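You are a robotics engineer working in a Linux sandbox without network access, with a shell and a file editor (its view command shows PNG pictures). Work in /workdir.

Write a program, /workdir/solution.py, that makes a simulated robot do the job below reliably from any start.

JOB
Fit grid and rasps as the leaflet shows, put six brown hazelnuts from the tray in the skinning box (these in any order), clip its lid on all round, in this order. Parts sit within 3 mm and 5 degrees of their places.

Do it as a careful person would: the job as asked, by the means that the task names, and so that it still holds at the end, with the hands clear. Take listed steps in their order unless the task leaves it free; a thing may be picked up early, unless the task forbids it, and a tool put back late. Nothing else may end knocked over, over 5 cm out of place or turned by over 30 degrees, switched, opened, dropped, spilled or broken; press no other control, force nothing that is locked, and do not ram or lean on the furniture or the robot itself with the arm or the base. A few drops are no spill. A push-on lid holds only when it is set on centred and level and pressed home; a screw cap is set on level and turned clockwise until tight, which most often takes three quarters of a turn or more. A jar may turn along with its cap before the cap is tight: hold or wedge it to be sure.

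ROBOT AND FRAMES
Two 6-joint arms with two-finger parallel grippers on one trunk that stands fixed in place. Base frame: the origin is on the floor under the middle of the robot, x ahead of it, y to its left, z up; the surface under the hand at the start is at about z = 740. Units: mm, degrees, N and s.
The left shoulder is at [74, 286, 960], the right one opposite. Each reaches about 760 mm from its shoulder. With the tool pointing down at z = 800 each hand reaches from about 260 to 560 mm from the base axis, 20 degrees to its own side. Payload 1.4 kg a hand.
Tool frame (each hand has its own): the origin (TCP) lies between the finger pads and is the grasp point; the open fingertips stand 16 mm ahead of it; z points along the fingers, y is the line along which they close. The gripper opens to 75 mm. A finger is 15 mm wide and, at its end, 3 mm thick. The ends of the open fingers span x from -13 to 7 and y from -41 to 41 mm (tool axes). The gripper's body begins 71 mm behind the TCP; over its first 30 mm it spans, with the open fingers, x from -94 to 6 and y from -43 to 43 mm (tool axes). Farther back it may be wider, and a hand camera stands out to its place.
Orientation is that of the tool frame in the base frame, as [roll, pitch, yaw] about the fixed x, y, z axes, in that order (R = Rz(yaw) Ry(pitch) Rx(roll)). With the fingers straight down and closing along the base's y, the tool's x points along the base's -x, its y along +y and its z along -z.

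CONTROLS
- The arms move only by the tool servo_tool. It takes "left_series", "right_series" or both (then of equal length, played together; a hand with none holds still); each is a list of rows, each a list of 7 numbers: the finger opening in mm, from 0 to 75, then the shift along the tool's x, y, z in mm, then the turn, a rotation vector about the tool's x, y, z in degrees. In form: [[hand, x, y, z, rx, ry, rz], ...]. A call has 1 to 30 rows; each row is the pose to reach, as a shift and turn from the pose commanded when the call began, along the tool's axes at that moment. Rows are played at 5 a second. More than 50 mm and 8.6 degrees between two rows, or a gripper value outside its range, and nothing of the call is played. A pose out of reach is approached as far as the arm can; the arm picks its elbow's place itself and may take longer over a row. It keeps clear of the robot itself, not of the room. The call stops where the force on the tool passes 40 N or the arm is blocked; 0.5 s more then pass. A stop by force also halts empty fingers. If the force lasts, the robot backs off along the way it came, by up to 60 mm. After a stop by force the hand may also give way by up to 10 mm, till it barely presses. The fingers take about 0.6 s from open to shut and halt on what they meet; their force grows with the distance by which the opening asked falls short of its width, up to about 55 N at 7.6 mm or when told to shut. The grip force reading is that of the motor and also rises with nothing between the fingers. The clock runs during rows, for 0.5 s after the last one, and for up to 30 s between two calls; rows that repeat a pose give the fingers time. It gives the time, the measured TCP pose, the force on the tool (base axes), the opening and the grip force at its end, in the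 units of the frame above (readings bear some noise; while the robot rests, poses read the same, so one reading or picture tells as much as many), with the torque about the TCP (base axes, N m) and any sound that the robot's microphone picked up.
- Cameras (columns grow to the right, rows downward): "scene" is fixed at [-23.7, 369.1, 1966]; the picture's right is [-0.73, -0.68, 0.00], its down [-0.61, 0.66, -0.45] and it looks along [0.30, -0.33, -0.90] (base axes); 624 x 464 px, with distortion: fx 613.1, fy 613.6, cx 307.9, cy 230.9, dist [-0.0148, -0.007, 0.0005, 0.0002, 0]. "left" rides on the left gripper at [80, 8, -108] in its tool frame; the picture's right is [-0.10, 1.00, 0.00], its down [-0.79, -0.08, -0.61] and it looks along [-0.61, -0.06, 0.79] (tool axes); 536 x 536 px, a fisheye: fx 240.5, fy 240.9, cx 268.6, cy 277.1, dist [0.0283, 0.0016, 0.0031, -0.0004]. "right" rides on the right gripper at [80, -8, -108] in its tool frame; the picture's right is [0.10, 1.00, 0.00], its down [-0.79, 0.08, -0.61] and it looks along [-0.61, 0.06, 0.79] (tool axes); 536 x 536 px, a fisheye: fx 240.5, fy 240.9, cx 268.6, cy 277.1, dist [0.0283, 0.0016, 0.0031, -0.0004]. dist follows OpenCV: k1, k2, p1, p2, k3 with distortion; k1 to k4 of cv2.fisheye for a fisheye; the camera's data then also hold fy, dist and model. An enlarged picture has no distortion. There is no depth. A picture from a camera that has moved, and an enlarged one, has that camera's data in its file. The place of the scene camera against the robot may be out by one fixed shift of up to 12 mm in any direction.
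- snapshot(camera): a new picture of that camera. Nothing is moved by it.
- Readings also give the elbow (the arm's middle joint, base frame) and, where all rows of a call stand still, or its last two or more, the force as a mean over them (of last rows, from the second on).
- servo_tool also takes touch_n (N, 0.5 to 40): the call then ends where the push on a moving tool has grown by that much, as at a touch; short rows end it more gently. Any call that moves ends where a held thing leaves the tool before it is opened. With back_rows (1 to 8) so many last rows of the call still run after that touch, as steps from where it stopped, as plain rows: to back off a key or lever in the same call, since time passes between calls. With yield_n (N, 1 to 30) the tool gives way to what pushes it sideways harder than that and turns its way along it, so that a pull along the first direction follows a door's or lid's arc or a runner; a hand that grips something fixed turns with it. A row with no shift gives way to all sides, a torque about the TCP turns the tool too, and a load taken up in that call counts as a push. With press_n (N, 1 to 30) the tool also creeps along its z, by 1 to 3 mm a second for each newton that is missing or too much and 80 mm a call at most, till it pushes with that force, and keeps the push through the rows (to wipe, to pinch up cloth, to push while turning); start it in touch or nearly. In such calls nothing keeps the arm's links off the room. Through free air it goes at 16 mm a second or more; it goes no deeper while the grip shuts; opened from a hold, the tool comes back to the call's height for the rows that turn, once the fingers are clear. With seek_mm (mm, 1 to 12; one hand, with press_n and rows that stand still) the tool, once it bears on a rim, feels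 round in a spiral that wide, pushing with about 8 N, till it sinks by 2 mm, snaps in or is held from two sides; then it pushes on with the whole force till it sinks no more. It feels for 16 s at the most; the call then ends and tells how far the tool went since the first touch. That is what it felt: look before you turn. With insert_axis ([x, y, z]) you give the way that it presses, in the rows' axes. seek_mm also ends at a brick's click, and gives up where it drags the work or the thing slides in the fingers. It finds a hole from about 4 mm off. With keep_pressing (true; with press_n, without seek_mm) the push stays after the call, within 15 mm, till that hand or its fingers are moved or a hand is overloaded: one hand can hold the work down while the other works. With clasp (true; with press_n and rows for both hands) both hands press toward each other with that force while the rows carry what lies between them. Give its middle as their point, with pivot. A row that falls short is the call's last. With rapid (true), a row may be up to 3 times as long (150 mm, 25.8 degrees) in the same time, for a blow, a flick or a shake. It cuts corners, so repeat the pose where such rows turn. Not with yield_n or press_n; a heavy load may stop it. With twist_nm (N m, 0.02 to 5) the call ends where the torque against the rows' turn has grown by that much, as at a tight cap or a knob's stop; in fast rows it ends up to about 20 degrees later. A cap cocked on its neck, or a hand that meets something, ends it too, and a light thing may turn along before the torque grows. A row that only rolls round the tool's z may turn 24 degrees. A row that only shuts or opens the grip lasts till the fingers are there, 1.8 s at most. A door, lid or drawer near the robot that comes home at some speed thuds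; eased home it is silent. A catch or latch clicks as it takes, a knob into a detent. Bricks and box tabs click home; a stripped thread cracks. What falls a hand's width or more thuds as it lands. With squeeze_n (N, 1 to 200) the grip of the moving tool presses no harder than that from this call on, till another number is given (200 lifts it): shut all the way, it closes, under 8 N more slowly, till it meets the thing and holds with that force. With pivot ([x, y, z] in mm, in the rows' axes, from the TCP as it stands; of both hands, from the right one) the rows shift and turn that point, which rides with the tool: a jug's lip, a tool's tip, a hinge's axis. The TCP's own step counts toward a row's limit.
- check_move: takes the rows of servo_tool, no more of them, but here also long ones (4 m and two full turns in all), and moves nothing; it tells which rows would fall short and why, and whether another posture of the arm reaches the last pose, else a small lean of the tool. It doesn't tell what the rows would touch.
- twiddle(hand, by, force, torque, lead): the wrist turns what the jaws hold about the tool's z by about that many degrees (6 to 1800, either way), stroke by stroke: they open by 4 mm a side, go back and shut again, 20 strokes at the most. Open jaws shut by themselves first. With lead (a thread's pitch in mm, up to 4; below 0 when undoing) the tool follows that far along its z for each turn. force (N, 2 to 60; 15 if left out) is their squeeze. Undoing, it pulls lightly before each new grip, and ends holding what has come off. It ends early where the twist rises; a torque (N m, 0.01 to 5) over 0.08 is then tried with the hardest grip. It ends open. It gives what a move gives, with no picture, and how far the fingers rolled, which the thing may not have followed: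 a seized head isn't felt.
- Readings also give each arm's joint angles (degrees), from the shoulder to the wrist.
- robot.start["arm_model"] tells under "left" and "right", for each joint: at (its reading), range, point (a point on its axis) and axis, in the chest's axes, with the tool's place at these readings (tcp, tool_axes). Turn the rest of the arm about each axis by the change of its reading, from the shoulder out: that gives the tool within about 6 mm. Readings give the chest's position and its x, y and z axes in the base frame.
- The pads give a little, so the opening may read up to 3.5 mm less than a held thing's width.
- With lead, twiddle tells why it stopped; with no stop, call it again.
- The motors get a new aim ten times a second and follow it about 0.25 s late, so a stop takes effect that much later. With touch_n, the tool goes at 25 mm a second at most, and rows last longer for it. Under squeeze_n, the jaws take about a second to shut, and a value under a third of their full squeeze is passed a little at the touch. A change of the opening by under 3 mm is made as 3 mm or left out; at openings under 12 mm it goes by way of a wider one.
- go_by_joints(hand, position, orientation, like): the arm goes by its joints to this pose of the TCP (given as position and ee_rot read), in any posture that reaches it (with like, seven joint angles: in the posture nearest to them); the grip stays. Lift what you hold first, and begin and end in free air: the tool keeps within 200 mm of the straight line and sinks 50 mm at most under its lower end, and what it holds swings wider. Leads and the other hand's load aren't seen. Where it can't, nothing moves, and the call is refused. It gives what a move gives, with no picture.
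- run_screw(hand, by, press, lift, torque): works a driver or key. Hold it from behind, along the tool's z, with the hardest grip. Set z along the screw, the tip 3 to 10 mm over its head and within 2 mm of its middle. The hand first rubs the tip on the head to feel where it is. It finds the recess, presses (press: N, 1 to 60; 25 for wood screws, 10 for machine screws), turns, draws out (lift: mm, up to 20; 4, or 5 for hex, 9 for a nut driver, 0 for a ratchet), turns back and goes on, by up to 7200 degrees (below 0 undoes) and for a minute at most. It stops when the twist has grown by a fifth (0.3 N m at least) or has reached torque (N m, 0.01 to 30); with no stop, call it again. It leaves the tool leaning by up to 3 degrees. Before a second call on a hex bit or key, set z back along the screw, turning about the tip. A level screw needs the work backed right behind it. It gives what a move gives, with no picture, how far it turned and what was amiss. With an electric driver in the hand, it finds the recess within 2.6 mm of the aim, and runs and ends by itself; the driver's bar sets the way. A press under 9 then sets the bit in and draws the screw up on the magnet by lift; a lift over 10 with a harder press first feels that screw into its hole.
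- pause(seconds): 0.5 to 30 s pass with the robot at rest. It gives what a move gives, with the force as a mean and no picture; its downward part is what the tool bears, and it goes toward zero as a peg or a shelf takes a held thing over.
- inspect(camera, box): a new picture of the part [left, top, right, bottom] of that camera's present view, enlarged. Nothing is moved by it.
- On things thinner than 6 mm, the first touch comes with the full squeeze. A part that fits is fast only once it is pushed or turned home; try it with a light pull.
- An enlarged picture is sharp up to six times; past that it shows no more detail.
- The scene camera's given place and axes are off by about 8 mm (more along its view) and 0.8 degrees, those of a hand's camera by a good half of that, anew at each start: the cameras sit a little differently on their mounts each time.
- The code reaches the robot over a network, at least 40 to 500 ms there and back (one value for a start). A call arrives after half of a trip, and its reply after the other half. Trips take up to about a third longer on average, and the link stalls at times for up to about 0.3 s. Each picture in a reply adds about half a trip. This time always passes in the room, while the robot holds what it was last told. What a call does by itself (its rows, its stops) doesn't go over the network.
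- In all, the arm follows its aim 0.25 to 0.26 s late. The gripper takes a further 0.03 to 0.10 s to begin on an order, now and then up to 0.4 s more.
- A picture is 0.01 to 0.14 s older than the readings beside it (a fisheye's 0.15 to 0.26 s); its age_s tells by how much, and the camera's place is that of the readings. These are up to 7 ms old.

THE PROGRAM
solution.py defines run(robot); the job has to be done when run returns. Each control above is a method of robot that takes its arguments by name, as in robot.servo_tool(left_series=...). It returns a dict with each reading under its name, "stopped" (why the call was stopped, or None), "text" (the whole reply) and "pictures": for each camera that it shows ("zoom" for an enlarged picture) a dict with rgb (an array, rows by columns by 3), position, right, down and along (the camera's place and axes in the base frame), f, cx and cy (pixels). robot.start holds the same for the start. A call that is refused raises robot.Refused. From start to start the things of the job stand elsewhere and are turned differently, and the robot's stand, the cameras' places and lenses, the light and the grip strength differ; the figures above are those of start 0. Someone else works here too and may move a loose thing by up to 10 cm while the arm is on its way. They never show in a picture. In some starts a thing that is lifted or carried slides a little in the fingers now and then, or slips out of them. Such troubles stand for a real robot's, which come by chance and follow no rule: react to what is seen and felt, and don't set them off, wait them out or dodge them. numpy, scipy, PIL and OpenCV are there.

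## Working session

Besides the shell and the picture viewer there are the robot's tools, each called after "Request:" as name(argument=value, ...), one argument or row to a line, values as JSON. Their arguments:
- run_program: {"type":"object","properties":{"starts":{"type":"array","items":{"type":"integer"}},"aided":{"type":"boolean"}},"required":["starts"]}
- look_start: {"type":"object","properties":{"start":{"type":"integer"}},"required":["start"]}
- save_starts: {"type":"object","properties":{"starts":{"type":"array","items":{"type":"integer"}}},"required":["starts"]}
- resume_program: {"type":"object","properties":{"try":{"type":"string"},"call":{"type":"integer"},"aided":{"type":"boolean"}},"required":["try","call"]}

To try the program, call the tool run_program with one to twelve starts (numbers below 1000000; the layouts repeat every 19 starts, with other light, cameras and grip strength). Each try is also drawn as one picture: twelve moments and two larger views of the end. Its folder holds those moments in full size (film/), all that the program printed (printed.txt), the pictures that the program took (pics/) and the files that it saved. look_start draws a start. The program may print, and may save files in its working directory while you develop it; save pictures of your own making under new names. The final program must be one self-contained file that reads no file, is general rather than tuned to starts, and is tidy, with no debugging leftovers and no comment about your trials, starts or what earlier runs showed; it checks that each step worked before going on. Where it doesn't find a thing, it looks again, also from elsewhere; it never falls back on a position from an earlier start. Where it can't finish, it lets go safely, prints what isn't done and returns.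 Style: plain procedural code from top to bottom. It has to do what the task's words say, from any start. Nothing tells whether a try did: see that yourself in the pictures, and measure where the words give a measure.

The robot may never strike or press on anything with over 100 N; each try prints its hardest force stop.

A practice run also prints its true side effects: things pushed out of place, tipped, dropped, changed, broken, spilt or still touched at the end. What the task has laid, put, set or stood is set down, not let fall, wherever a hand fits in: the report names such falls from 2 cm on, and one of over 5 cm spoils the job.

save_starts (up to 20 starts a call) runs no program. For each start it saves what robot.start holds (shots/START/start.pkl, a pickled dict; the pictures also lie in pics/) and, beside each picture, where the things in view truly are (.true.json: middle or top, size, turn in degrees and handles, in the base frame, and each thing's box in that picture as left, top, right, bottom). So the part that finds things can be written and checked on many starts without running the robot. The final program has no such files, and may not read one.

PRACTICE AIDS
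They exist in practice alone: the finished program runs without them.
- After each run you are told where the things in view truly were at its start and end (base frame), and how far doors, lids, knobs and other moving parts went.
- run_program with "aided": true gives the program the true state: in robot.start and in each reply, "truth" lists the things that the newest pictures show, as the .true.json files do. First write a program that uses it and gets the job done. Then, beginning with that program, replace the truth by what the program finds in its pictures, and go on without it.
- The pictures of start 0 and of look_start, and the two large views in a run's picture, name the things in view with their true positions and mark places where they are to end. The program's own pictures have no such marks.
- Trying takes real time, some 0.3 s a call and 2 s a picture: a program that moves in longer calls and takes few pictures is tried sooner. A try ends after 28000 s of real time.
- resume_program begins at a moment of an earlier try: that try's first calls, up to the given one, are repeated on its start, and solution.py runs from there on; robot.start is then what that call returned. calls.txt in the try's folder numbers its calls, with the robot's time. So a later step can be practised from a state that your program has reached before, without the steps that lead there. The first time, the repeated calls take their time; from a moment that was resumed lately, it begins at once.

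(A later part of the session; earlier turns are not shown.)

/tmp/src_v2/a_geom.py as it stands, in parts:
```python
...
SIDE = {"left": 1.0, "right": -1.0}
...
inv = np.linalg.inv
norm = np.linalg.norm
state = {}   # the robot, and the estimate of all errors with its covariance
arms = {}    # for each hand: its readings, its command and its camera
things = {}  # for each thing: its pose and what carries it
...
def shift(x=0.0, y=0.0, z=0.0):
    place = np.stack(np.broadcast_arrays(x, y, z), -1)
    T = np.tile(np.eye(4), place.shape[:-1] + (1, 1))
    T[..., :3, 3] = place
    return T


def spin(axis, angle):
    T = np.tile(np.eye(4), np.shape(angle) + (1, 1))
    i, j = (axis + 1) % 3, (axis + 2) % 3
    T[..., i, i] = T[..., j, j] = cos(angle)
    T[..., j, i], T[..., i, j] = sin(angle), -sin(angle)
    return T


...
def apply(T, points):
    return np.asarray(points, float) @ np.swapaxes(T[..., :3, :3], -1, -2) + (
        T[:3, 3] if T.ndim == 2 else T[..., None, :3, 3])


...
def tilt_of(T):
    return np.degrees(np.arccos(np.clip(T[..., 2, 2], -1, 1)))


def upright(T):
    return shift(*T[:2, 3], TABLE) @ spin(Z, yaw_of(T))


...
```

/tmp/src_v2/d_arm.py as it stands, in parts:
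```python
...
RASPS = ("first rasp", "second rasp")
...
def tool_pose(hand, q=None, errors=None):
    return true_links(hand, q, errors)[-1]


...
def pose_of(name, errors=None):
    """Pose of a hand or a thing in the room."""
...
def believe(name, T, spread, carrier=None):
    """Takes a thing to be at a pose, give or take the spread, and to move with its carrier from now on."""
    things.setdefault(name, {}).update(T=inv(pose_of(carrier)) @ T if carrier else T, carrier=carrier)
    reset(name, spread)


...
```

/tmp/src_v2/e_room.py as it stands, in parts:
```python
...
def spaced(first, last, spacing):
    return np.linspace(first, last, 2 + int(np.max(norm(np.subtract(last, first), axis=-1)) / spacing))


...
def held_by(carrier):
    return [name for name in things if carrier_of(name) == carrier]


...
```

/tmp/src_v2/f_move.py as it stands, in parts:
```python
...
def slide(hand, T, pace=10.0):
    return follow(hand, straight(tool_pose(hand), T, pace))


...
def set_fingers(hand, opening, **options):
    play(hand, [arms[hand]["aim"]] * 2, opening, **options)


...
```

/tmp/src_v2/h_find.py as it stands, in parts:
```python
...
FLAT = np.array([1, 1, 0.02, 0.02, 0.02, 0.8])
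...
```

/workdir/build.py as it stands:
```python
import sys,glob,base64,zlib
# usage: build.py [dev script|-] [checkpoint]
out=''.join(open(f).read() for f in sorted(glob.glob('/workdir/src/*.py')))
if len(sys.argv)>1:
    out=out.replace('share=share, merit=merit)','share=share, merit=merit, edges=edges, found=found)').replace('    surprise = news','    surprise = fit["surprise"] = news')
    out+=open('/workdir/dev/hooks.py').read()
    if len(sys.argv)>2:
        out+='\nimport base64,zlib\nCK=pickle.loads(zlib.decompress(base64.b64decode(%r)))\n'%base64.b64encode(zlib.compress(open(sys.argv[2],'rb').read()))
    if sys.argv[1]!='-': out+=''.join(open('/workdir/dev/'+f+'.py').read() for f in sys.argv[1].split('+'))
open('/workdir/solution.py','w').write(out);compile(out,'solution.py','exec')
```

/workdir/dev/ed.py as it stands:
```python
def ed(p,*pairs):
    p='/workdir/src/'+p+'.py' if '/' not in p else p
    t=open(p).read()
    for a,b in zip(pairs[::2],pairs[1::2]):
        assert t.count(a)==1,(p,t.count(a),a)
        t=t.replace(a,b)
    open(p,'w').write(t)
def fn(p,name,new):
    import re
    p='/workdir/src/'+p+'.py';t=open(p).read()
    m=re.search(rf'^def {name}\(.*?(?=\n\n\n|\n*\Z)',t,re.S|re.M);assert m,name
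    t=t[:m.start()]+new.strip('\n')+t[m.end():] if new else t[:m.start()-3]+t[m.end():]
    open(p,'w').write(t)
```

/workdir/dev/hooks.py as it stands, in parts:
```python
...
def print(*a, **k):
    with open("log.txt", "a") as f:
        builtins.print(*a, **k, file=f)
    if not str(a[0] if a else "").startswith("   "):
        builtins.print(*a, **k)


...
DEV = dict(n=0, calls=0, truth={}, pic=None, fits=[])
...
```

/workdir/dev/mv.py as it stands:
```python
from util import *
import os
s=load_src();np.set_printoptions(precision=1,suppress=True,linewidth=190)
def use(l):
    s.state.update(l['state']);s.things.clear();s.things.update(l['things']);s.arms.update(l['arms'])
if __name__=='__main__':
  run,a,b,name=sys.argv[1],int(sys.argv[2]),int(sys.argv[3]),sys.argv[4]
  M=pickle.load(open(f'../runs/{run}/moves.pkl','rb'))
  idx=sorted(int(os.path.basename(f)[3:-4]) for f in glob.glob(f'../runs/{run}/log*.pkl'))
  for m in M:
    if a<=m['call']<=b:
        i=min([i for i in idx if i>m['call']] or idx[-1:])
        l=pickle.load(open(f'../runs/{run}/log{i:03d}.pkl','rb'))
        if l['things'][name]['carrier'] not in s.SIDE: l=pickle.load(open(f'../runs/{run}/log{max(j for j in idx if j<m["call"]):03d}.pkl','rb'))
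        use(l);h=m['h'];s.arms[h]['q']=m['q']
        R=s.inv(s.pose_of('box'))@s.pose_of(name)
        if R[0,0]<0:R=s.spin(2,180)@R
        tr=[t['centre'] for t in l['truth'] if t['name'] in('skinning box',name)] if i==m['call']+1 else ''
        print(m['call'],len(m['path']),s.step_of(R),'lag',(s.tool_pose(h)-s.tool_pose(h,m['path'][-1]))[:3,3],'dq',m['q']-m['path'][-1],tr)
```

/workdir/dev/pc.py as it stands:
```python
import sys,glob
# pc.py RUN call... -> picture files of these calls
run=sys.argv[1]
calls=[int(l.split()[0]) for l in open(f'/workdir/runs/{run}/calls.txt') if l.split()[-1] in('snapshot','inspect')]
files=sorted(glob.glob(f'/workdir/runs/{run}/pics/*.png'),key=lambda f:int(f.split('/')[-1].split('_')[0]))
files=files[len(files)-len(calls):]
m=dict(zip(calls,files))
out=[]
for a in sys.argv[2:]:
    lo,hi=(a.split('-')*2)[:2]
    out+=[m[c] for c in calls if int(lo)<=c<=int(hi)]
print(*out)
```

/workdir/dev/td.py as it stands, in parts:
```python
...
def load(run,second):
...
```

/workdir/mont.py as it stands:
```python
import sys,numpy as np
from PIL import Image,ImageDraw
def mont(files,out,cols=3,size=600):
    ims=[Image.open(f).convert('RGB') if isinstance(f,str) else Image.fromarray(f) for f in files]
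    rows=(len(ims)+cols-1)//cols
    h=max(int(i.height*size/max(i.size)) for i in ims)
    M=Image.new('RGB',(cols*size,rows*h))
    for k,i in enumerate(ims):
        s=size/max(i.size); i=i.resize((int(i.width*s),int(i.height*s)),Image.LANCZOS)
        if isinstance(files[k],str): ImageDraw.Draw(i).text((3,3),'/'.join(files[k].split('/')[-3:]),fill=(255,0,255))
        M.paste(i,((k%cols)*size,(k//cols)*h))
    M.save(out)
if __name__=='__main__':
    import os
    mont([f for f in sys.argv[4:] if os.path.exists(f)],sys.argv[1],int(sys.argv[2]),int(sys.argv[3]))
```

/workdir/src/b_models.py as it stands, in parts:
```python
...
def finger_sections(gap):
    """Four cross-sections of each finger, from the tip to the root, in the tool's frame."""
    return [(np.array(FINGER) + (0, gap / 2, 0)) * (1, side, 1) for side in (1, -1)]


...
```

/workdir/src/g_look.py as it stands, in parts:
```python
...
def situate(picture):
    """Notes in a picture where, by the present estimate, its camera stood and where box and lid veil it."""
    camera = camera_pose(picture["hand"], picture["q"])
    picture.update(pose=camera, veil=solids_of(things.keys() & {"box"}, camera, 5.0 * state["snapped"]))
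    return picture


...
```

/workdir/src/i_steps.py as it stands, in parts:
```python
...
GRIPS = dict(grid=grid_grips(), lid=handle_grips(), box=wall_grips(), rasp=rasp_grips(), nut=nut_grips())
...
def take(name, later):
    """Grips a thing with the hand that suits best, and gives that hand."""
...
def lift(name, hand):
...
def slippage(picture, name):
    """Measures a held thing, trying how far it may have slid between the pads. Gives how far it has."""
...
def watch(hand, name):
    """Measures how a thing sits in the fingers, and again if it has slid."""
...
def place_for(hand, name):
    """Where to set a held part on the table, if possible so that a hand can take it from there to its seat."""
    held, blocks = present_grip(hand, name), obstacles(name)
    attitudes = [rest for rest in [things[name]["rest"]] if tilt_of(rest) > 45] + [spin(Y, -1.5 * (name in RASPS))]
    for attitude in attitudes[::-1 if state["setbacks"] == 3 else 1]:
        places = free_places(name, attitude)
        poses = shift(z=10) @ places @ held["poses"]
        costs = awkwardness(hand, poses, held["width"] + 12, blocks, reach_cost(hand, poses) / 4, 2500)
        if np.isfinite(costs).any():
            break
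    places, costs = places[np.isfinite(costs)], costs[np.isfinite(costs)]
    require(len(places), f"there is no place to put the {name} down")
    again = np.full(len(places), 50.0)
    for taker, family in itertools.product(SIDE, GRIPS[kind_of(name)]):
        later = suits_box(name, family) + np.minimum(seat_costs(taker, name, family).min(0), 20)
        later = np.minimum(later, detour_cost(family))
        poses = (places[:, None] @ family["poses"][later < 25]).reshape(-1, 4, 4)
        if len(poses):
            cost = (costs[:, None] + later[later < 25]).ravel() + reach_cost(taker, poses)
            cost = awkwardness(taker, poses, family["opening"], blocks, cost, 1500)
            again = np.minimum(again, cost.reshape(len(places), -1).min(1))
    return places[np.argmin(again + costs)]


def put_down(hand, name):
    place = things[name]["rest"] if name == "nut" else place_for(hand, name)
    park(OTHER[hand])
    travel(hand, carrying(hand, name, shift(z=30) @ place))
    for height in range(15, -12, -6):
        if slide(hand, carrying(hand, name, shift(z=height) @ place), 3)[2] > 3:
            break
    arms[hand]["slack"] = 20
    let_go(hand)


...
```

Request:
run_program(
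  starts=[114,115,116,117,118,119,131],
)

```text
start 114: the program ran to its end; ended at 710 s after 374 calls; force stops 0; side effects: none; picture: runs/045_start114/film.png
truly, at the start (base frame, mm): skinning box middle [437.0, 41.0, 775.0], turned -90.0 degrees; grid middle [281.0, 41.0, 764.0], turned -85.0 degrees; rasp plate middle [491.0, -122.0, 776.0], turned -110.0 degrees; rasp plate middle [471.0, -179.0, 776.0], turned -110.0 degrees; brown hazelnut middle [352.0, -242.0, 749.0], turned 151.0 degrees; skinning box inside top [437.0, 41.0, 755.0], turned -90.0 degrees; brown hazelnut middle [295.0, -240.0, 749.0], turned 16.0 degrees; brown hazelnut middle [356.0, -205.0, 749.0], turned -100.0 degrees; brown hazelnut middle [325.0, -221.0, 749.0], turned 127.0 degrees; brown hazelnut middle [326.0, -182.0, 749.0], turned -63.0 degrees; brown hazelnut middle [295.0, -158.0, 749.0], turned 124.0 degrees; skinning box lid middle [464.0, 268.0, 757.0], turned -174.0 degrees; burnt hazelnut middle [290.0, -200.0, 749.0], turned 179.0 degrees; tray middle [322.0, -203.0, 748.0], turned -90.0 degrees; burnt hazelnut middle [354.0, -162.0, 749.0], turned -116.0 degrees; skinning box right clip middle [361.0, 258.0, 746.0], turned to 0.0 degrees (shut 0.0, open 90.0)
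truly, at the end (base frame, mm): skinning box middle [437.0, 43.0, 775.0], turned -91.0 degrees; grid middle [437.0, 43.0, 768.0], turned -90.0 degrees; rasp plate middle [435.0, -17.0, 772.0], turned -91.0 degrees; rasp plate middle [439.0, 103.0, 772.0], turned 89.0 degrees; brown hazelnut middle [447.0, 99.0, 762.0], turned -54.0 degrees; skinning box inside top [437.0, 43.0, 755.0], turned -91.0 degrees; brown hazelnut middle [461.0, 44.0, 762.0], turned -89.0 degrees; brown hazelnut middle [433.0, 11.0, 762.0], turned 176.0 degrees; brown hazelnut middle [437.0, 75.0, 762.0], turned -125.0 degrees; brown hazelnut middle [407.0, 46.0, 762.0], turned 126.0 degrees; brown hazelnut middle [460.0, 17.0, 762.0], turned 34.0 degrees; skinning box lid middle [437.0, 43.0, 822.0], turned 89.0 degrees; burnt hazelnut middle [290.0, -200.0, 749.0], turned 179.0 degrees; tray middle [322.0, -203.0, 748.0], turned -90.0 degrees; burnt hazelnut middle [354.0, -162.0, 749.0], turned -116.0 degrees; skinning box right clip middle [440.0, 135.0, 800.0], turned to 90.0 degrees (shut 0.0, open 90.0)
truly, parts that move: skinning box right clip turns from 0 (shut) to 90 (open) degrees: 0 at the start, 0 to 90 on the way, 90 at the end; skinning box back clip turns from 0 (shut) to 90 (open) degrees: 0 at the start, 0 to 90 on the way, 90 at the end; skinning box front clip turns from 0 (shut) to 90 (open) degrees: 0 at the start, 0 to 90 on the way, 90 at the end; skinning box left clip turns from 0 (shut) to 90 (open) degrees: 0 at the start, 0 to 90 on the way, 90 at the end

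start 115: the program ran to its end; ended at 800 s after 399 calls; force stops 0; side effects: none; picture: runs/045_start115/film.png
truly, at the start (base frame, mm): skinning box middle [485.0, 71.0, 775.0], turned -88.0 degrees; grid middle [297.0, 96.0, 764.0], turned -172.0 degrees; rasp plate middle [482.0, -102.0, 776.0], turned -90.0 degrees; rasp plate middle [482.0, -162.0, 776.0], turned -90.0 degrees; brown hazelnut middle [306.0, -121.0, 749.0], turned -59.0 degrees; skinning box inside top [485.0, 71.0, 755.0], turned -88.0 degrees; brown hazelnut middle [280.0, -182.0, 749.0], turned 20.0 degrees; brown hazelnut middle [309.0, -161.0, 749.0], turned 132.0 degrees; brown hazelnut middle [337.0, -179.0, 749.0], turned 155.0 degrees; brown hazelnut middle [339.0, -141.0, 749.0], turned -96.0 degrees; brown hazelnut middle [274.0, -99.0, 749.0], turned 128.0 degrees; skinning box lid middle [389.0, 319.0, 757.0], turned 118.0 degrees; tray middle [304.0, -142.0, 748.0], turned -85.0 degrees; burnt hazelnut middle [272.0, -141.0, 749.0], turned -177.0 degrees; burnt hazelnut middle [333.0, -100.0, 749.0], turned -112.0 degrees; skinning box left clip middle [439.0, 228.0, 746.0], turned to 0.0 degrees (shut 0.0, open 90.0)
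truly, at the end (base frame, mm): skinning box middle [477.0, 71.0, 775.0], turned -89.0 degrees; grid middle [477.0, 71.0, 768.0], turned -87.0 degrees; rasp plate middle [478.0, 11.0, 772.0], turned -89.0 degrees; rasp plate middle [477.0, 132.0, 772.0], turned 91.0 degrees; brown hazelnut middle [479.0, 41.0, 762.0], turned -176.0 degrees; skinning box inside top [477.0, 71.0, 755.0], turned -89.0 degrees; brown hazelnut middle [462.0, 120.0, 762.0], turned -124.0 degrees; brown hazelnut middle [474.0, 107.0, 762.0], turned -1.0 degrees; brown hazelnut middle [439.0, 58.0, 763.0], turned 117.0 degrees; brown hazelnut middle [520.0, 71.0, 762.0], turned -100.0 degrees; brown hazelnut middle [463.0, 66.0, 762.0], turned -102.0 degrees; skinning box lid middle [477.0, 71.0, 822.0], turned -89.0 degrees; burnt hazelnut middle [272.0, -141.0, 749.0], turned -177.0 degrees; tray middle [304.0, -142.0, 748.0], turned -85.0 degrees; skinning box left clip middle [475.0, 163.0, 800.0], turned to 90.0 degrees (shut 0.0, open 90.0); burnt hazelnut middle [333.0, -100.0, 749.0], turned -112.0 degrees
truly, parts that move: skinning box left clip turns from 0 (shut) to 90 (open) degrees: 0 at the start, 0 to 90 on the way, 90 at the end; skinning box back clip turns from 0 (shut) to 90 (open) degrees: 0 at the start, 0 to 90 on the way, 90 at the end; skinning box front clip turns from 0 (shut) to 90 (open) degrees: 0 at the start, 0 to 90 on the way, 90 at the end; skinning box right clip turns from 0 (shut) to 90 (open) degrees: 0 at the start, 0 to 90 on the way, 90 at the end

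start 116: the program ran to its end; ended at 821 s after 375 calls; force stops 0; side effects: none; picture: runs/045_start116/film.png
truly, at the start (base frame, mm): skinning box middle [503.0, 54.0, 775.0], turned 77.0 degrees; grid middle [330.0, 64.0, 764.0], turned -102.0 degrees; rasp plate middle [532.0, -182.0, 776.0], turned -88.0 degrees; rasp plate middle [555.0, -237.0, 776.0], turned 79.0 degrees; brown hazelnut middle [387.0, -189.0, 749.0], turned -103.0 degrees; skinning box inside top [503.0, 54.0, 755.0], turned 77.0 degrees; brown hazelnut middle [381.0, -226.0, 749.0], turned 149.0 degrees; brown hazelnut middle [325.0, -222.0, 749.0], turned 14.0 degrees; brown hazelnut middle [358.0, -165.0, 749.0], turned -66.0 degrees; brown hazelnut middle [356.0, -204.0, 749.0], turned 125.0 degrees; brown hazelnut middle [328.0, -139.0, 749.0], turned 122.0 degrees; skinning box lid middle [398.0, 302.0, 757.0], turned 111.0 degrees; burnt hazelnut middle [321.0, -181.0, 749.0], turned 176.0 degrees; tray middle [353.0, -185.0, 748.0], turned -92.0 degrees; burnt hazelnut middle [387.0, -147.0, 749.0], turned -119.0 degrees; skinning box back clip middle [329.0, 275.0, 746.0], turned to 0.0 degrees (shut 0.0, open 90.0)
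truly, at the end (base frame, mm): skinning box middle [487.0, 51.0, 775.0], turned 77.0 degrees; grid middle [485.0, 51.0, 768.0], turned -103.0 degrees; rasp plate middle [473.0, -7.0, 772.0], turned -103.0 degrees; rasp plate middle [500.0, 109.0, 772.0], turned 77.0 degrees; brown hazelnut middle [541.0, 95.0, 762.0], turned -123.0 degrees; skinning box inside top [487.0, 51.0, 755.0], turned 77.0 degrees; brown hazelnut middle [485.0, 35.0, 762.0], turned -28.0 degrees; brown hazelnut middle [531.0, 51.0, 762.0], turned 128.0 degrees; brown hazelnut middle [456.0, 61.0, 762.0], turned 147.0 degrees; brown hazelnut middle [473.0, 58.0, 762.0], turned 62.0 degrees; brown hazelnut middle [517.0, 87.0, 762.0], turned -6.0 degrees; skinning box lid middle [487.0, 51.0, 822.0], turned 77.0 degrees; burnt hazelnut middle [321.0, -181.0, 749.0], turned 176.0 degrees; tray middle [353.0, -185.0, 748.0], turned -92.0 degrees; burnt hazelnut middle [387.0, -147.0, 749.0], turned -119.0 degrees; plate rack middle [533.0, -214.0, 759.0], turned -88.0 degrees
truly, parts that move: skinning box back clip turns from 0 (shut) to 90 (open) degrees: 0 at the start, 0 to 90 on the way, 90 at the end; skinning box left clip turns from 0 (shut) to 90 (open) degrees: 0 at the start, 0 to 90 on the way, 90 at the end; skinning box front clip turns from 0 (shut) to 90 (open) degrees: 0 at the start, 0 to 90 on the way, 90 at the end; skinning box right clip turns from 0 (shut) to 90 (open) degrees: 0 at the start, 0 to 90 on the way, 90 at the end

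start 117: the program ran to its end; ended at 879 s after 454 calls; force stops 0; side effects: none; picture: runs/045_start117/film.png
truly, at the start (base frame, mm): skinning box middle [578.0, -32.0, 775.0], turned -82.0 degrees; grid middle [415.0, 7.0, 764.0], turned 3.0 degrees; rasp plate middle [642.0, -200.0, 768.0], turned 2.0 degrees; rasp plate middle [622.0, -336.0, 749.0], turned 119.0 degrees; brown hazelnut middle [428.0, -211.0, 749.0], turned -44.0 degrees; skinning box inside top [578.0, -32.0, 755.0], turned -82.0 degrees; brown hazelnut middle [358.0, -178.0, 749.0], turned 92.0 degrees; brown hazelnut middle [385.0, -155.0, 749.0], turned -41.0 degrees; brown hazelnut middle [411.0, -131.0, 749.0], turned -152.0 degrees; brown hazelnut middle [355.0, -141.0, 749.0], turned -17.0 degrees; brown hazelnut middle [393.0, -194.0, 749.0], turned 129.0 degrees; skinning box lid middle [528.0, 198.0, 757.0], turned -119.0 degrees; burnt hazelnut middle [369.0, -219.0, 749.0], turned 76.0 degrees; tray middle [392.0, -173.0, 748.0], turned 103.0 degrees; burnt hazelnut middle [424.0, -169.0, 749.0], turned 11.0 degrees; skinning box front clip middle [464.0, 234.0, 746.0], turned to 0.0 degrees (shut 0.0, open 90.0)
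truly, at the end (base frame, mm): skinning box middle [572.0, -17.0, 775.0], turned -83.0 degrees; grid middle [573.0, -17.0, 768.0], turned -82.0 degrees; rasp plate middle [579.0, -76.0, 772.0], turned -83.0 degrees; rasp plate middle [565.0, 42.0, 772.0], turned 97.0 degrees; brown hazelnut middle [598.0, -6.0, 762.0], turned -167.0 degrees; skinning box inside top [572.0, -17.0, 755.0], turned -83.0 degrees; brown hazelnut middle [615.0, -3.0, 762.0], turned -24.0 degrees; brown hazelnut middle [559.0, -22.0, 762.0], turned -7.0 degrees; brown hazelnut middle [597.0, -30.0, 762.0], turned 7.0 degrees; brown hazelnut middle [528.0, -17.0, 762.0], turned -91.0 degrees; brown hazelnut middle [544.0, -16.0, 762.0], turned 83.0 degrees; skinning box lid middle [572.0, -17.0, 822.0], turned 96.0 degrees; burnt hazelnut middle [369.0, -219.0, 749.0], turned 76.0 degrees; tray middle [392.0, -173.0, 748.0], turned 103.0 degrees; burnt hazelnut middle [424.0, -169.0, 749.0], turned 11.0 degrees; plate rack middle [584.0, -243.0, 759.0], turned -91.0 degrees
truly, parts that move: skinning box front clip turns from 0 (shut) to 90 (open) degrees: 0 at the start, 0 to 90 on the way, 90 at the end; skinning box left clip turns from 0 (shut) to 90 (open) degrees: 0 at the start, 0 to 90 on the way, 90 at the end; skinning box right clip turns from 0 (shut) to 90 (open) degrees: 0 at the start, 0 to 90 on the way, 90 at the end; skinning box back clip turns from 0 (shut) to 90 (open) degrees: 0 at the start, 0 to 90 on the way, 90 at the end
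Setback: the second rasp isn't where it was

start 118: the program ran to its end; ended at 754 s after 374 calls; force stops 0; side effects: none; picture: runs/045_start118/film.png
truly, at the start (base frame, mm): skinning box middle [583.0, -22.0, 775.0], turned -87.0 degrees; grid middle [388.0, 24.0, 764.0], turned 58.0 degrees; rasp plate middle [561.0, -183.0, 776.0], turned -112.0 degrees; rasp plate middle [631.0, -283.0, 768.0], turned 8.0 degrees; brown hazelnut middle [399.0, -219.0, 749.0], turned 126.0 degrees; skinning box inside top [583.0, -22.0, 755.0], turned -87.0 degrees; brown hazelnut middle [425.0, -239.0, 749.0], turned 150.0 degrees; brown hazelnut middle [369.0, -237.0, 749.0], turned 15.0 degrees; brown hazelnut middle [400.0, -179.0, 749.0], turned -64.0 degrees; brown hazelnut middle [370.0, -154.0, 749.0], turned 123.0 degrees; brown hazelnut middle [430.0, -202.0, 749.0], turned -101.0 degrees; skinning box lid middle [462.0, 262.0, 757.0], turned 42.0 degrees; burnt hazelnut middle [364.0, -196.0, 749.0], turned 178.0 degrees; tray middle [396.0, -200.0, 748.0], turned -91.0 degrees; skinning box back clip middle [412.0, 316.0, 746.0], turned to 0.0 degrees (shut 0.0, open 90.0); burnt hazelnut middle [429.0, -160.0, 749.0], turned -117.0 degrees
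truly, at the end (base frame, mm): skinning box middle [564.0, -3.0, 775.0], turned -86.0 degrees; grid middle [563.0, -3.0, 768.0], turned 94.0 degrees; rasp plate middle [568.0, -63.0, 772.0], turned -86.0 degrees; rasp plate middle [560.0, 57.0, 772.0], turned 94.0 degrees; brown hazelnut middle [604.0, 53.0, 762.0], turned -101.0 degrees; skinning box inside top [564.0, -3.0, 755.0], turned -86.0 degrees; brown hazelnut middle [609.0, -57.0, 762.0], turned -155.0 degrees; brown hazelnut middle [597.0, -6.0, 762.0], turned -116.0 degrees; brown hazelnut middle [525.0, 21.0, 762.0], turned -137.0 degrees; brown hazelnut middle [562.0, 34.0, 762.0], turned 149.0 degrees; brown hazelnut middle [551.0, 10.0, 763.0], turned 170.0 degrees; skinning box lid middle [564.0, -3.0, 822.0], turned -86.0 degrees; burnt hazelnut middle [364.0, -196.0, 749.0], turned 178.0 degrees; tray middle [396.0, -200.0, 748.0], turned -91.0 degrees; burnt hazelnut middle [429.0, -160.0, 749.0], turned -117.0 degrees; plate rack middle [549.0, -212.0, 759.0], turned -112.0 degrees
truly, parts that move: skinning box back clip turns from 0 (shut) to 90 (open) degrees: 0 at the start, 0 to 90 on the way, 90 at the end; skinning box left clip turns from 0 (shut) to 90 (open) degrees: 0 at the start, 0 to 90 on the way, 90 at the end; skinning box right clip turns from 0 (shut) to 90 (open) degrees: 0 at the start, 0 to 90 on the way, 90 at the end; skinning box front clip turns from 0 (shut) to 90 (open) degrees: 0 at the start, 0 to 90 on the way, 90 at the end

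start 119: the program ran to its end; ended at 817 s after 414 calls; force stops 0; side effects: none; picture: runs/045_start119/film.png
truly, at the start (base frame, mm): skinning box middle [609.0, -21.0, 775.0], turned -94.0 degrees; grid middle [442.0, 63.0, 764.0], turned -143.0 degrees; rasp plate middle [649.0, -188.0, 768.0], turned 93.0 degrees; rasp plate middle [650.0, -284.0, 776.0], turned -86.0 degrees; brown hazelnut middle [433.0, -265.0, 749.0], turned -141.0 degrees; skinning box inside top [609.0, -21.0, 755.0], turned -94.0 degrees; brown hazelnut middle [454.0, -232.0, 749.0], turned 32.0 degrees; brown hazelnut middle [474.0, -200.0, 749.0], turned -5.0 degrees; brown hazelnut middle [515.0, -258.0, 749.0], turned 111.0 degrees; brown hazelnut middle [512.0, -201.0, 749.0], turned -114.0 degrees; brown hazelnut middle [493.0, -229.0, 749.0], turned -138.0 degrees; skinning box lid middle [525.0, 284.0, 757.0], turned -156.0 degrees; burnt hazelnut middle [432.0, -205.0, 749.0], turned -21.0 degrees; burnt hazelnut middle [475.0, -266.0, 749.0], turned -86.0 degrees; tray middle [475.0, -234.0, 748.0], turned 5.0 degrees; skinning box front clip middle [495.0, 352.0, 746.0], turned to 0.0 degrees (shut 0.0, open 90.0)
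truly, at the end (base frame, mm): skinning box middle [595.0, -17.0, 775.0], turned -97.0 degrees; grid middle [594.0, -18.0, 768.0], turned -97.0 degrees; rasp plate middle [601.0, 42.0, 772.0], turned 83.0 degrees; rasp plate middle [589.0, -76.0, 772.0], turned -97.0 degrees; skinning box inside top [595.0, -17.0, 755.0], turned -97.0 degrees; brown hazelnut middle [630.0, -67.0, 762.0], turned -157.0 degrees; brown hazelnut middle [610.0, -15.0, 762.0], turned 60.0 degrees; brown hazelnut middle [554.0, -3.0, 762.0], turned 30.0 degrees; brown hazelnut middle [569.0, -7.0, 762.0], turned -117.0 degrees; brown hazelnut middle [633.0, -5.0, 763.0], turned -108.0 degrees; skinning box lid middle [595.0, -17.0, 822.0], turned 83.0 degrees; burnt hazelnut middle [475.0, -266.0, 749.0], turned -86.0 degrees; burnt hazelnut middle [432.0, -205.0, 749.0], turned -21.0 degrees; tray middle [475.0, -234.0, 748.0], turned 5.0 degrees
truly, parts that move: skinning box front clip turns from 0 (shut) to 90 (open) degrees: 0 at the start, 0 to 90 on the way, 90 at the end; skinning box right clip turns from 0 (shut) to 90 (open) degrees: 0 at the start, 0 to 90 on the way, 90 at the end; skinning box back clip turns from 0 (shut) to 90 (open) degrees: 0 at the start, 0 to 90 on the way, 90 at the end; skinning box left clip turns from 0 (shut) to 90 (open) degrees: 0 at the start, 0 to 90 on the way, 90 at the end

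start 131: the program ran to its end; ended at 938 s after 451 calls; force stops 0; side effects: none; picture: runs/045_start131/film.png
truly, at the start (base frame, mm): skinning box middle [525.0, -15.0, 775.0], turned -86.0 degrees; grid middle [376.0, -75.0, 764.0], turned -177.0 degrees; rasp plate middle [583.0, -194.0, 776.0], turned -85.0 degrees; rasp plate middle [584.0, -236.0, 776.0], turned 100.0 degrees; brown hazelnut middle [430.0, -224.0, 749.0], turned -62.0 degrees; skinning box inside top [525.0, -15.0, 755.0], turned -86.0 degrees; brown hazelnut middle [457.0, -284.0, 749.0], turned 152.0 degrees; brown hazelnut middle [400.0, -283.0, 749.0], turned 17.0 degrees; brown hazelnut middle [430.0, -264.0, 749.0], turned 128.0 degrees; brown hazelnut middle [399.0, -201.0, 749.0], turned 125.0 degrees; brown hazelnut middle [461.0, -247.0, 749.0], turned -99.0 degrees; skinning box lid middle [485.0, 242.0, 757.0], turned 113.0 degrees; burnt hazelnut middle [394.0, -243.0, 749.0], turned 180.0 degrees; tray middle [427.0, -245.0, 748.0], turned -89.0 degrees; burnt hazelnut middle [458.0, -204.0, 749.0], turned -115.0 degrees; skinning box back clip middle [417.0, 213.0, 746.0], turned to 0.0 degrees (shut 0.0, open 90.0)
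truly, at the end (base frame, mm): skinning box middle [534.0, -13.0, 775.0], turned -86.0 degrees; grid middle [533.0, -14.0, 768.0], turned 94.0 degrees; rasp plate middle [538.0, -73.0, 772.0], turned -86.0 degrees; rasp plate middle [529.0, 46.0, 772.0], turned 94.0 degrees; brown hazelnut middle [536.0, 41.0, 762.0], turned -26.0 degrees; skinning box inside top [534.0, -13.0, 755.0], turned -86.0 degrees; brown hazelnut middle [526.0, 27.0, 762.0], turned -112.0 degrees; brown hazelnut middle [527.0, -71.0, 762.0], turned 132.0 degrees; brown hazelnut middle [548.0, -35.0, 762.0], turned -7.0 degrees; brown hazelnut middle [506.0, -13.0, 762.0], turned 9.0 degrees; brown hazelnut middle [535.0, 14.0, 762.0], turned 25.0 degrees; skinning box lid middle [534.0, -13.0, 822.0], turned 94.0 degrees; burnt hazelnut middle [394.0, -243.0, 749.0], turned 180.0 degrees; tray middle [427.0, -245.0, 748.0], turned -89.0 degrees; burnt hazelnut middle [458.0, -204.0, 749.0], turned -115.0 degrees
truly, parts that move: skinning box back clip turns from 0 (shut) to 90 (open) degrees: 0 at the start, 0 to 90 on the way, 90 at the end; skinning box left clip turns from 0 (shut) to 90 (open) degrees: 0 at the start, 0 to 90 on the way, 90 at the end; skinning box right clip turns from 0 (shut) to 90 (open) degrees: 0 at the start, 0 to 90 on the way, 90 at the end; skinning box front clip turns from 0 (shut) to 90 (open) degrees: 0 at the start, 0 to 90 on the way, 90 at the end
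Setback: the first rasp isn't where it was
```

```bash
cd /workdir; for r in 119 117 131; do echo == $r; awk '{printf "%s", ($4=="snapshot"?" S"$1:($4=="inspect"?"i":""))}' runs/045_start$r/calls.txt; echo; done
```

```text
== 119
ii S9 S11 S13 S16 S18 S20iiiiiiiiii S45 S47 S49 S52 S54 S56 S58 S60 S62 S64iiiiiiiiiiiiiiiiiii S112iiiiiiiiiiiiiiiiiiiiiiiiiiiiiiiiiiiiiiiiiiiiiiiiiiiiiiiiiiiiiii S325 S327i S330i S334i S337iiiiiiiiiiiiii S399i
== 117
ii S9 S11 S13 S16 S18 S20iiiiiiiiii S47 S49 S51 S54 S56 S58 S60 S62 S64 S66iiiiii S81i S84i S87i S90 S92iii S106iiiiiiiiiiiiiiiiiiiiii S155iiiiiii S193 S195 S197 S200 S202 S204i S212 S215iiiiiiiiiiiiiiiiiiiiiiii S269iii S286iii S302iii S318iii S334iii S351iiii S370 S373i S376i S379i S383iiiiiiiiiiiii
== 131
ii S9 S11 S13 S16 S18 S20iiiiiiiiii S45 S47 S49 S52 S54 S56 S58 S61 S63 S65iiiiii S80i S83i S86i S89 S91iii S105i S113iiiiii S143 S145 S147 S150 S152 S154i S163 S165 S168 S170iiiiiiiiiiiiiiiiiiiiiiiiiiiiiiiiiiii S259iii S275iii S291iii S307iii S323iii S339iiiiiiiiiiiiiiiiiiiiiiiiiiii
```

```bash
cd /workdir; python3 mont.py v/a.png 4 400 $(python3 dev/pc.py 045_start119 296-314 | tr ' ' '\n' | tail -4) $(python3 dev/pc.py 045_start117 160-192 | tr ' ' '\n' | tail -3)  $(python3 dev/pc.py 045_start117 212) $(python3 dev/pc.py 045_start131 114-142 | tr ' ' '\n' | tail -3) $(python3 dev/pc.py 045_start131 163)
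```

```text
(no output)
```

View /workdir/v/a.png

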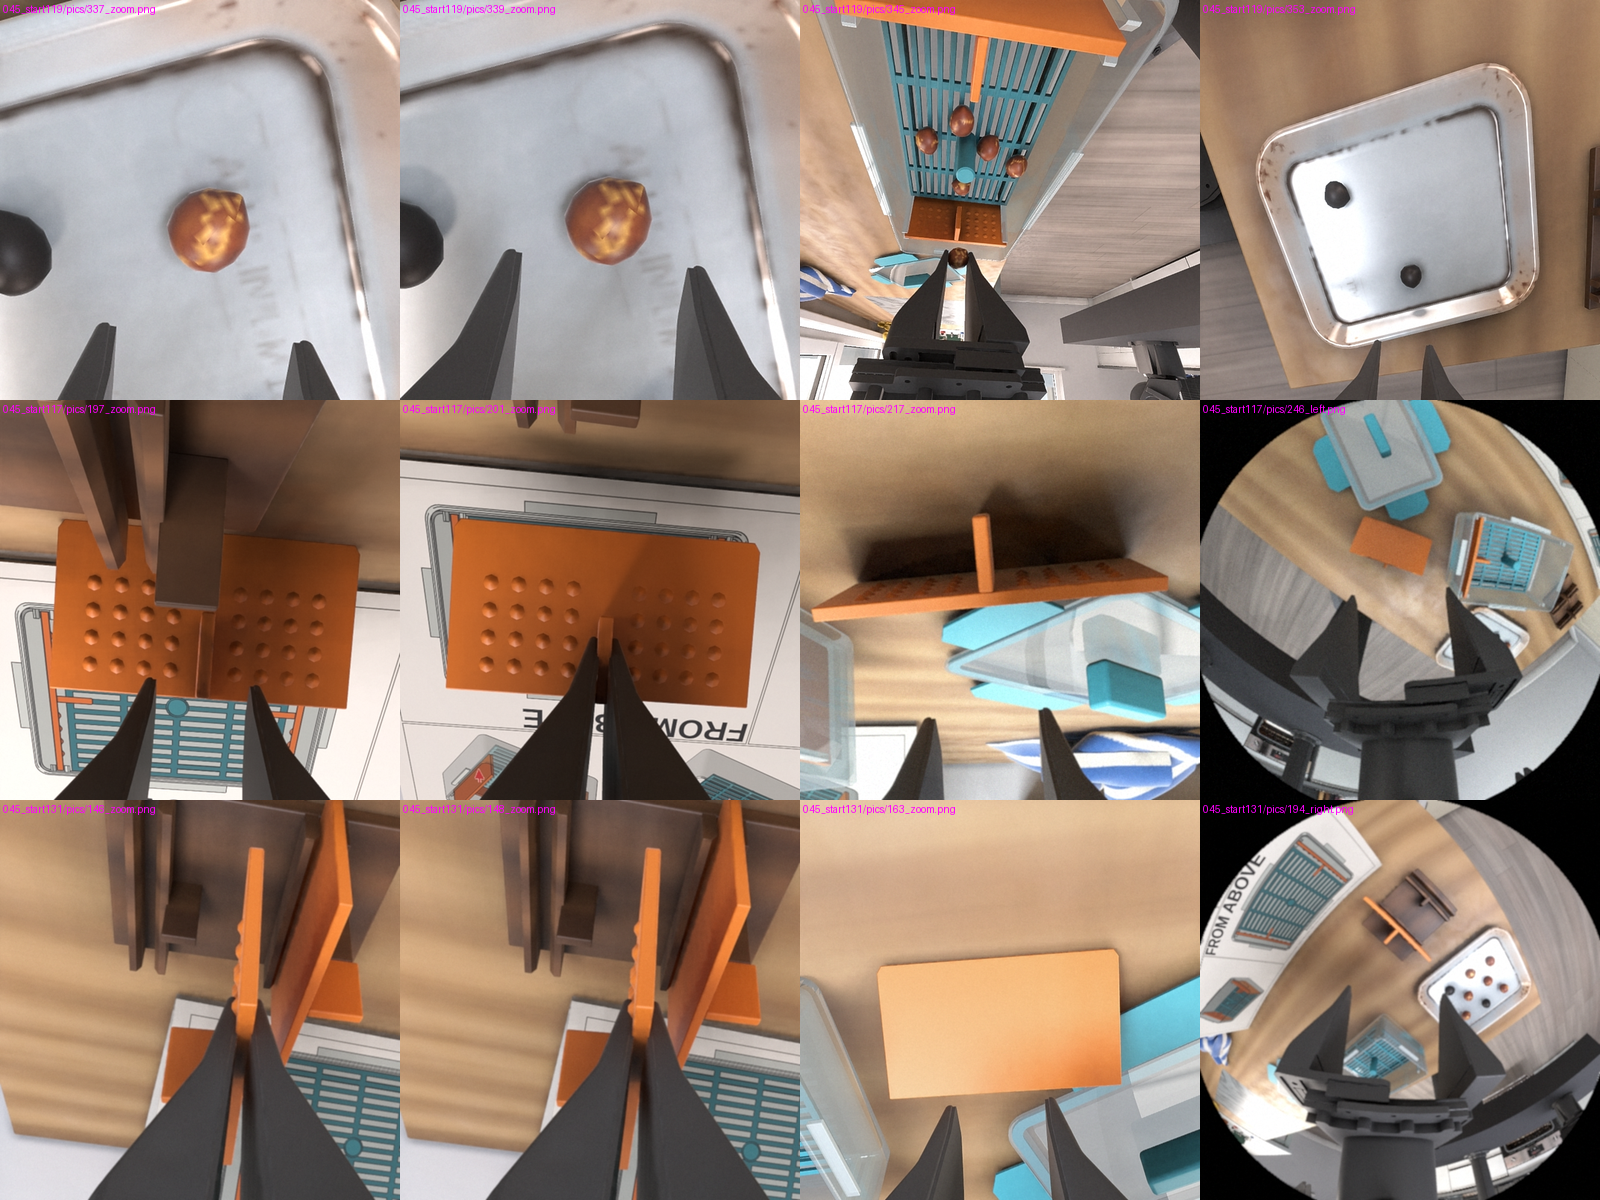

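```bash
cd /workdir; python3 mont.py v/a.png 1 420 $(python3 dev/pc.py 045_start119 315-322 | tr ' ' '\n' | head -1); cd dev; cat > x9.py <<'E'
from mv import *
import re
for run in sys.argv[1:] or sorted(os.listdir('../runs')):
    f=f'../runs/{run}/log.txt'
    if not os.path.exists(f): continue
    for m in re.finditer(r'>> (\d+) put_down (\w+) (\w+ rasp)',open(f).read()):
        n,h,name=int(m[1]),m[2],m[3]
        idx=sorted(int(os.path.basename(f)[3:-4]) for f in glob.glob(f'../runs/{run}/log*.pkl'))
        l=pickle.load(open(f'../runs/{run}/log{max(i for i in idx if i<=n):03d}.pkl','rb'));use(l)
        if s.things[name]['carrier']!=h: continue
        p=l['pic'];p['float']=p['rgb'].astype(np.float32);s.state.setdefault('snapped',False);s.situate(p)
        try:s.slippage(p,name)
        except RuntimeError: pass
        G=s.inv(s.pose_of(name))@s.tool_pose(h);out=[]
        for mv in pickle.load(open(f'../runs/{run}/moves.pkl','rb')):
            if mv['call']>n and mv['h']==h:
                if mv['gap']>10:break
                s.arms[h]['q']=mv['q'];T=s.pose_of(name);out.append('(z%.0f l%.1f r%.1f)'%(T[2,3]-s.TABLE,-np.degrees(T[2,0]),np.degrees(T[2,1])))
        l2=pickle.load(open(f'../runs/{run}/log{min(i for i in idx if i>n+8):03d}.pkl','rb'))
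        t=min([t for t in l2['truth'] if t['name']=='rasp plate'],key=lambda t:s.norm(t['centre']-T[:3,3]))
        print(run,n,h[0],'grip',G[:3,3].round(),*out[-3:],'tilt',t.get('tilt'),s.apply(s.inv(T),np.array(t['centre'],float)).round())
E
python3 x9.py
```

```text
028_start49 119 l grip [23. -0. 50.] (z8 l-57.1 r-2.4) (z6 l-57.1 r-1.1) (z7 l-57.1 r-0.9) tilt 90 [ 7. -5. 30.]
028_start60 163 r grip [  0. -45.  63.] (z2 l-1.5 r-0.0) (z1 l-1.9 r0.8) (z2 l-1.9 r1.0) tilt 56 [27. -4.  6.]
028_start60 221 l grip [-10.  35.  32.] tilt 90 [35. 62.  8.]
028_start60 293 l grip [23. -0. 53.] (z2 l-1.6 r-0.1) (z1 l-1.0 r0.1) (z1 l-0.8 r0.0) tilt 90 [-29.   1.  11.]
028_start79 141 r grip [  0. -44.  63.] (z3 l-1.5 r-0.2) (z1 l-1.5 r0.7) (z2 l-1.7 r0.9) tilt 0 [19. -2. 25.]
028_start79 207 r grip [22.  1. 51.] (z3 l-1.4 r-0.1) (z1 l-1.1 r-0.1) (z1 l-1.1 r-0.1) tilt 77 [-15.   6.  18.]
031_start41 176 r grip [22. -0. 60.] (z3 l-1.5 r-0.1) (z0 l-1.3 r-0.2) (z2 l-1.0 r-0.2) tilt 56 [25.  1.  7.]
031_start68 125 l grip [21.  0. 50.] (z8 l-57.1 r-2.4) (z6 l-57.1 r-1.1) (z7 l-57.1 r-0.8) tilt 90 [ 7. -1. 26.]
031_start79 143 r grip [-10. -40.  32.] tilt 56 [ -16.  -54. -225.]
031_start79 212 r grip [22.  1. 51.] (z2 l-1.6 r-0.1) (z1 l-1.3 r-0.1) (z1 l-1.2 r-0.1) tilt 86 [-26.   9.  17.]
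031_start98 235 r grip [-10. -26.  33.] tilt 0 [-101.  349.   29.]
033_start12 293 r grip [ -2. -29.  28.] tilt 0 [12. 23. 31.]
033_start4 189 r grip [21. -0. 52.] (z38 l-40.3 r40.7) (z39 l-39.8 r41.2) (z39 l-39.8 r41.2) tilt 96 [-18. -14.  25.]
034_start14 164 l grip [24. -1. 50.] (z36 l-5.5 r-0.2) tilt 56 [ 19.   6. -29.]
034_start17 127 r grip [  0. -40.  62.] (z60 l-3.6 r1.0) tilt 56 [ 27. -14. -52.]
034_start17 199 r grip [ -9. -39.  31.] tilt 56 [-11. -35. -49.]
034_start7 159 r grip [-9. 12. 31.] tilt 56 [-74. -93. -45.]
036_start1 353 r grip [-0. 34. 59.] (z1 l-1.8 r-0.0) (z-0 l-1.7 r-0.0) (z1 l-1.7 r-0.0) tilt 56 [12. -8.  8.]
```

View /workdir/v/a.png

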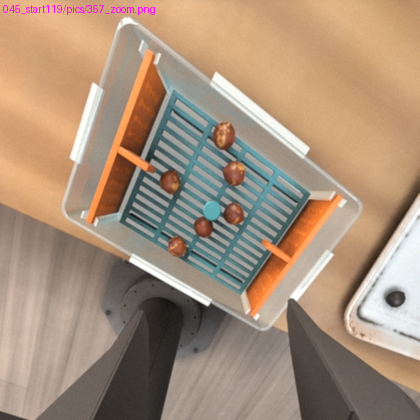

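```bash
cd /workdir; grep -n "^def finger_solids" -A12 src/*.py | cut -d- -f3- ; grep -n "^def hand_blocks" -A24 src/*.py | cut -d- -f3-; grep -n "^def spaced" -A4 src/*.py | cut -d- -f3-;  grep -n "^def upright" -A4 src/*.py | cut -d- -f3-; ls runs/031_start41/log17* runs/031_start79/log21* runs/028_start60/log16*
```

```text
src/b_models.py:99:def finger_solids(gap):
    return [np.vstack(part) for finger in finger_sections(gap) for part in (finger[:3], finger[2:])]


MODELS = dict(grid=grid_model(), rasp=rasp_model(), rack=rack_model(), lid=lid_model(), box=box_model(),
              tray=make_model("pale", [np.vstack([ring(90, 75, 24, 15, 3), ring(78, 63, 14, 0, 3)])]),
              nut=dict(corners=block((-25, 25), (-25, 25), (0,))))

src/e_room.py:50:def hand_blocks(tool, gap):
    slices = [np.linspace(finger[0], finger[3], 5)[k:k + 2].reshape(-1, 3)
              for finger in finger_sections(gap) for k in range(4)]
    return [(tool, sides) for sides in GRIPPER + [np.c_[part.min(0), part.max(0)] for part in slices]]


def arm_blocks(hand, q=None):
    elbow, forearm, _, tool = true_links(hand, q)
    return [(elbow, FOREARM), (forearm, WRIST)] + hand_blocks(tool, arms[hand]["gap"])


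def thing_blocks(name, T=None):
    return [(pose_of(name) if T is None else T, sides) for sides in BULK[kind_of(name)]]


def blocks_of(names):
    return [part for name in names for part in thing_blocks(name)]


def beside(*without):
    """Blocks, each with its frame, of all that stands on or at the table: the trunk, the leaflet and the things."""
    blocks = [(np.eye(4), sides) for sides in TRUNK]
    if "leaflet" in state:
        blocks += [(state["leaflet"] @ spin(Y, 32), ((0, 200), (-600, 600), (-100, 340)))]
    if "nut" in things:
src/e_room.py:29:def spaced(first, last, spacing):
    return np.linspace(first, last, 2 + int(np.max(norm(np.subtract(last, first), axis=-1)) / spacing))


def skin(first, last, spacing):
src/a_geom.py:76:def upright(T):
    return shift(*T[:2, 3], TABLE) @ spin(Z, yaw_of(T))


def wrap(angle, period=360.0):
runs/028_start60/log162.pkl
runs/028_start60/log163.pkl
runs/031_start41/log170.pkl
runs/031_start41/log176.pkl
runs/031_start79/log211.pkl
runs/031_start79/log212.pkl
```

```bash
cd /workdir; grep -n "^def finger_sections" -A7 src/b_models.py | cut -d- -f2-; cp -r src /tmp/src_v3; cd dev; python3 - <<'E'
from ed import *
ed('i_steps','+ [spin(Y, -1.5 * (name in RASPS))]','+ [np.eye(4)]','''def put_down(hand, name):''','''def steady(hand, name):
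    """Frees a rasp that stands on its edge. It may sink against the fingers, which ease it upright and draw off."""
    T, start = upright(pose_of(name)), tool_pose(hand)
    slide(hand, start)
    set_fingers(hand, 11)
    fingers = np.vstack([spaced(finger[0], finger[2], 1).reshape(-1, 3) for finger in finger_sections(11)])
    x, _, z = apply(inv(T) @ start, fingers).T
    slide(hand, shift(*-x[(x > 0) & (z < 56)].min(initial=12) * T[:3, 0]) @ start, 0.7)
    slide(hand, start @ shift(z=-4), 0.5)


def put_down(hand, name):''','''    arms[hand]["slack"] = 20
''','''    if name in RASPS and tilt_of(place) < 45 and arms[hand]["gap"] < 8:
        steady(hand, name)
    arms[hand]["slack"] = 20
''')
ed('i_steps','''    set_fingers(hand, 11)
''','''    set_fingers(hand, 11)
    believe(name, T, 2 * FLAT)
''')
E
cat > stand.py <<'E'


def _run(robot):
    h = [h for h in SIDE if held_by(h)][0]
    name = held_by(h)[0]
    state.setdefault("snapped", False)
    watch(h, name)
    fo = follow

    def tilt():
        r = state["robot"].snapshot(camera=h)
        ts = [t for t in r["truth"] if t["name"] == "rasp plate"]
        if not ts:
            return 99, 99
        t = min(ts, key=lambda t: norm(t["centre"] - pose_of(name)[:3, 3]))
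        return t.get("tilt"), round(float(apply(inv(upright(pose_of(name))), np.array(t["centre"], float))[0] - 10))

    sf, notes = set_fingers, []

    def f2(hand, poses):
        m = fo(hand, poses)
        if ON and not held_by(h):
            notes.append(("mv", round(float(m @ pose_of(name)[:3, 0]), 1), *tilt()))
        return m

    def s2(hand, o, **k):
        if ON and held_by(h):
            notes.append(("held", *tilt()))
        sf(hand, o, **k)
        if ON:
            notes.append(("open", *tilt()))
    globals().update(follow=f2, set_fingers=s2)
    for k in range(10):
        ON = True
        G = inv(pose_of(name)) @ tool_pose(h)
        put_down(h, name)
        ON = False
        print(h[0], G[:3, 3].round(), *[" ".join(map(str, n)) + ";" for n in notes])
        if notes[-1][-2] > 20:
            return
        notes.clear()
        fam = GRIPS["rasp"][k % 2]
        rnd = np.random.default_rng(k + DEV["calls"])
        h = take(name, lambda hand, f: (0 if f is fam else 100) + 3 * rnd.random(len(f["poses"])))
        lift(name, h)
E
cd ..; python3 build.py u+stand runs/031_start41/log176.pkl
```

```text
94:def finger_sections(gap):
    """Four cross-sections of each finger, from the tip to the root, in the tool's frame."""
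    return [(np.array(FINGER) + (0, gap / 2, 0)) * (1, side, 1) for side in (1, -1)]


def finger_solids(gap):
    return [np.vstack(part) for finger in finger_sections(gap) for part in (finger[:3], finger[2:])]
```

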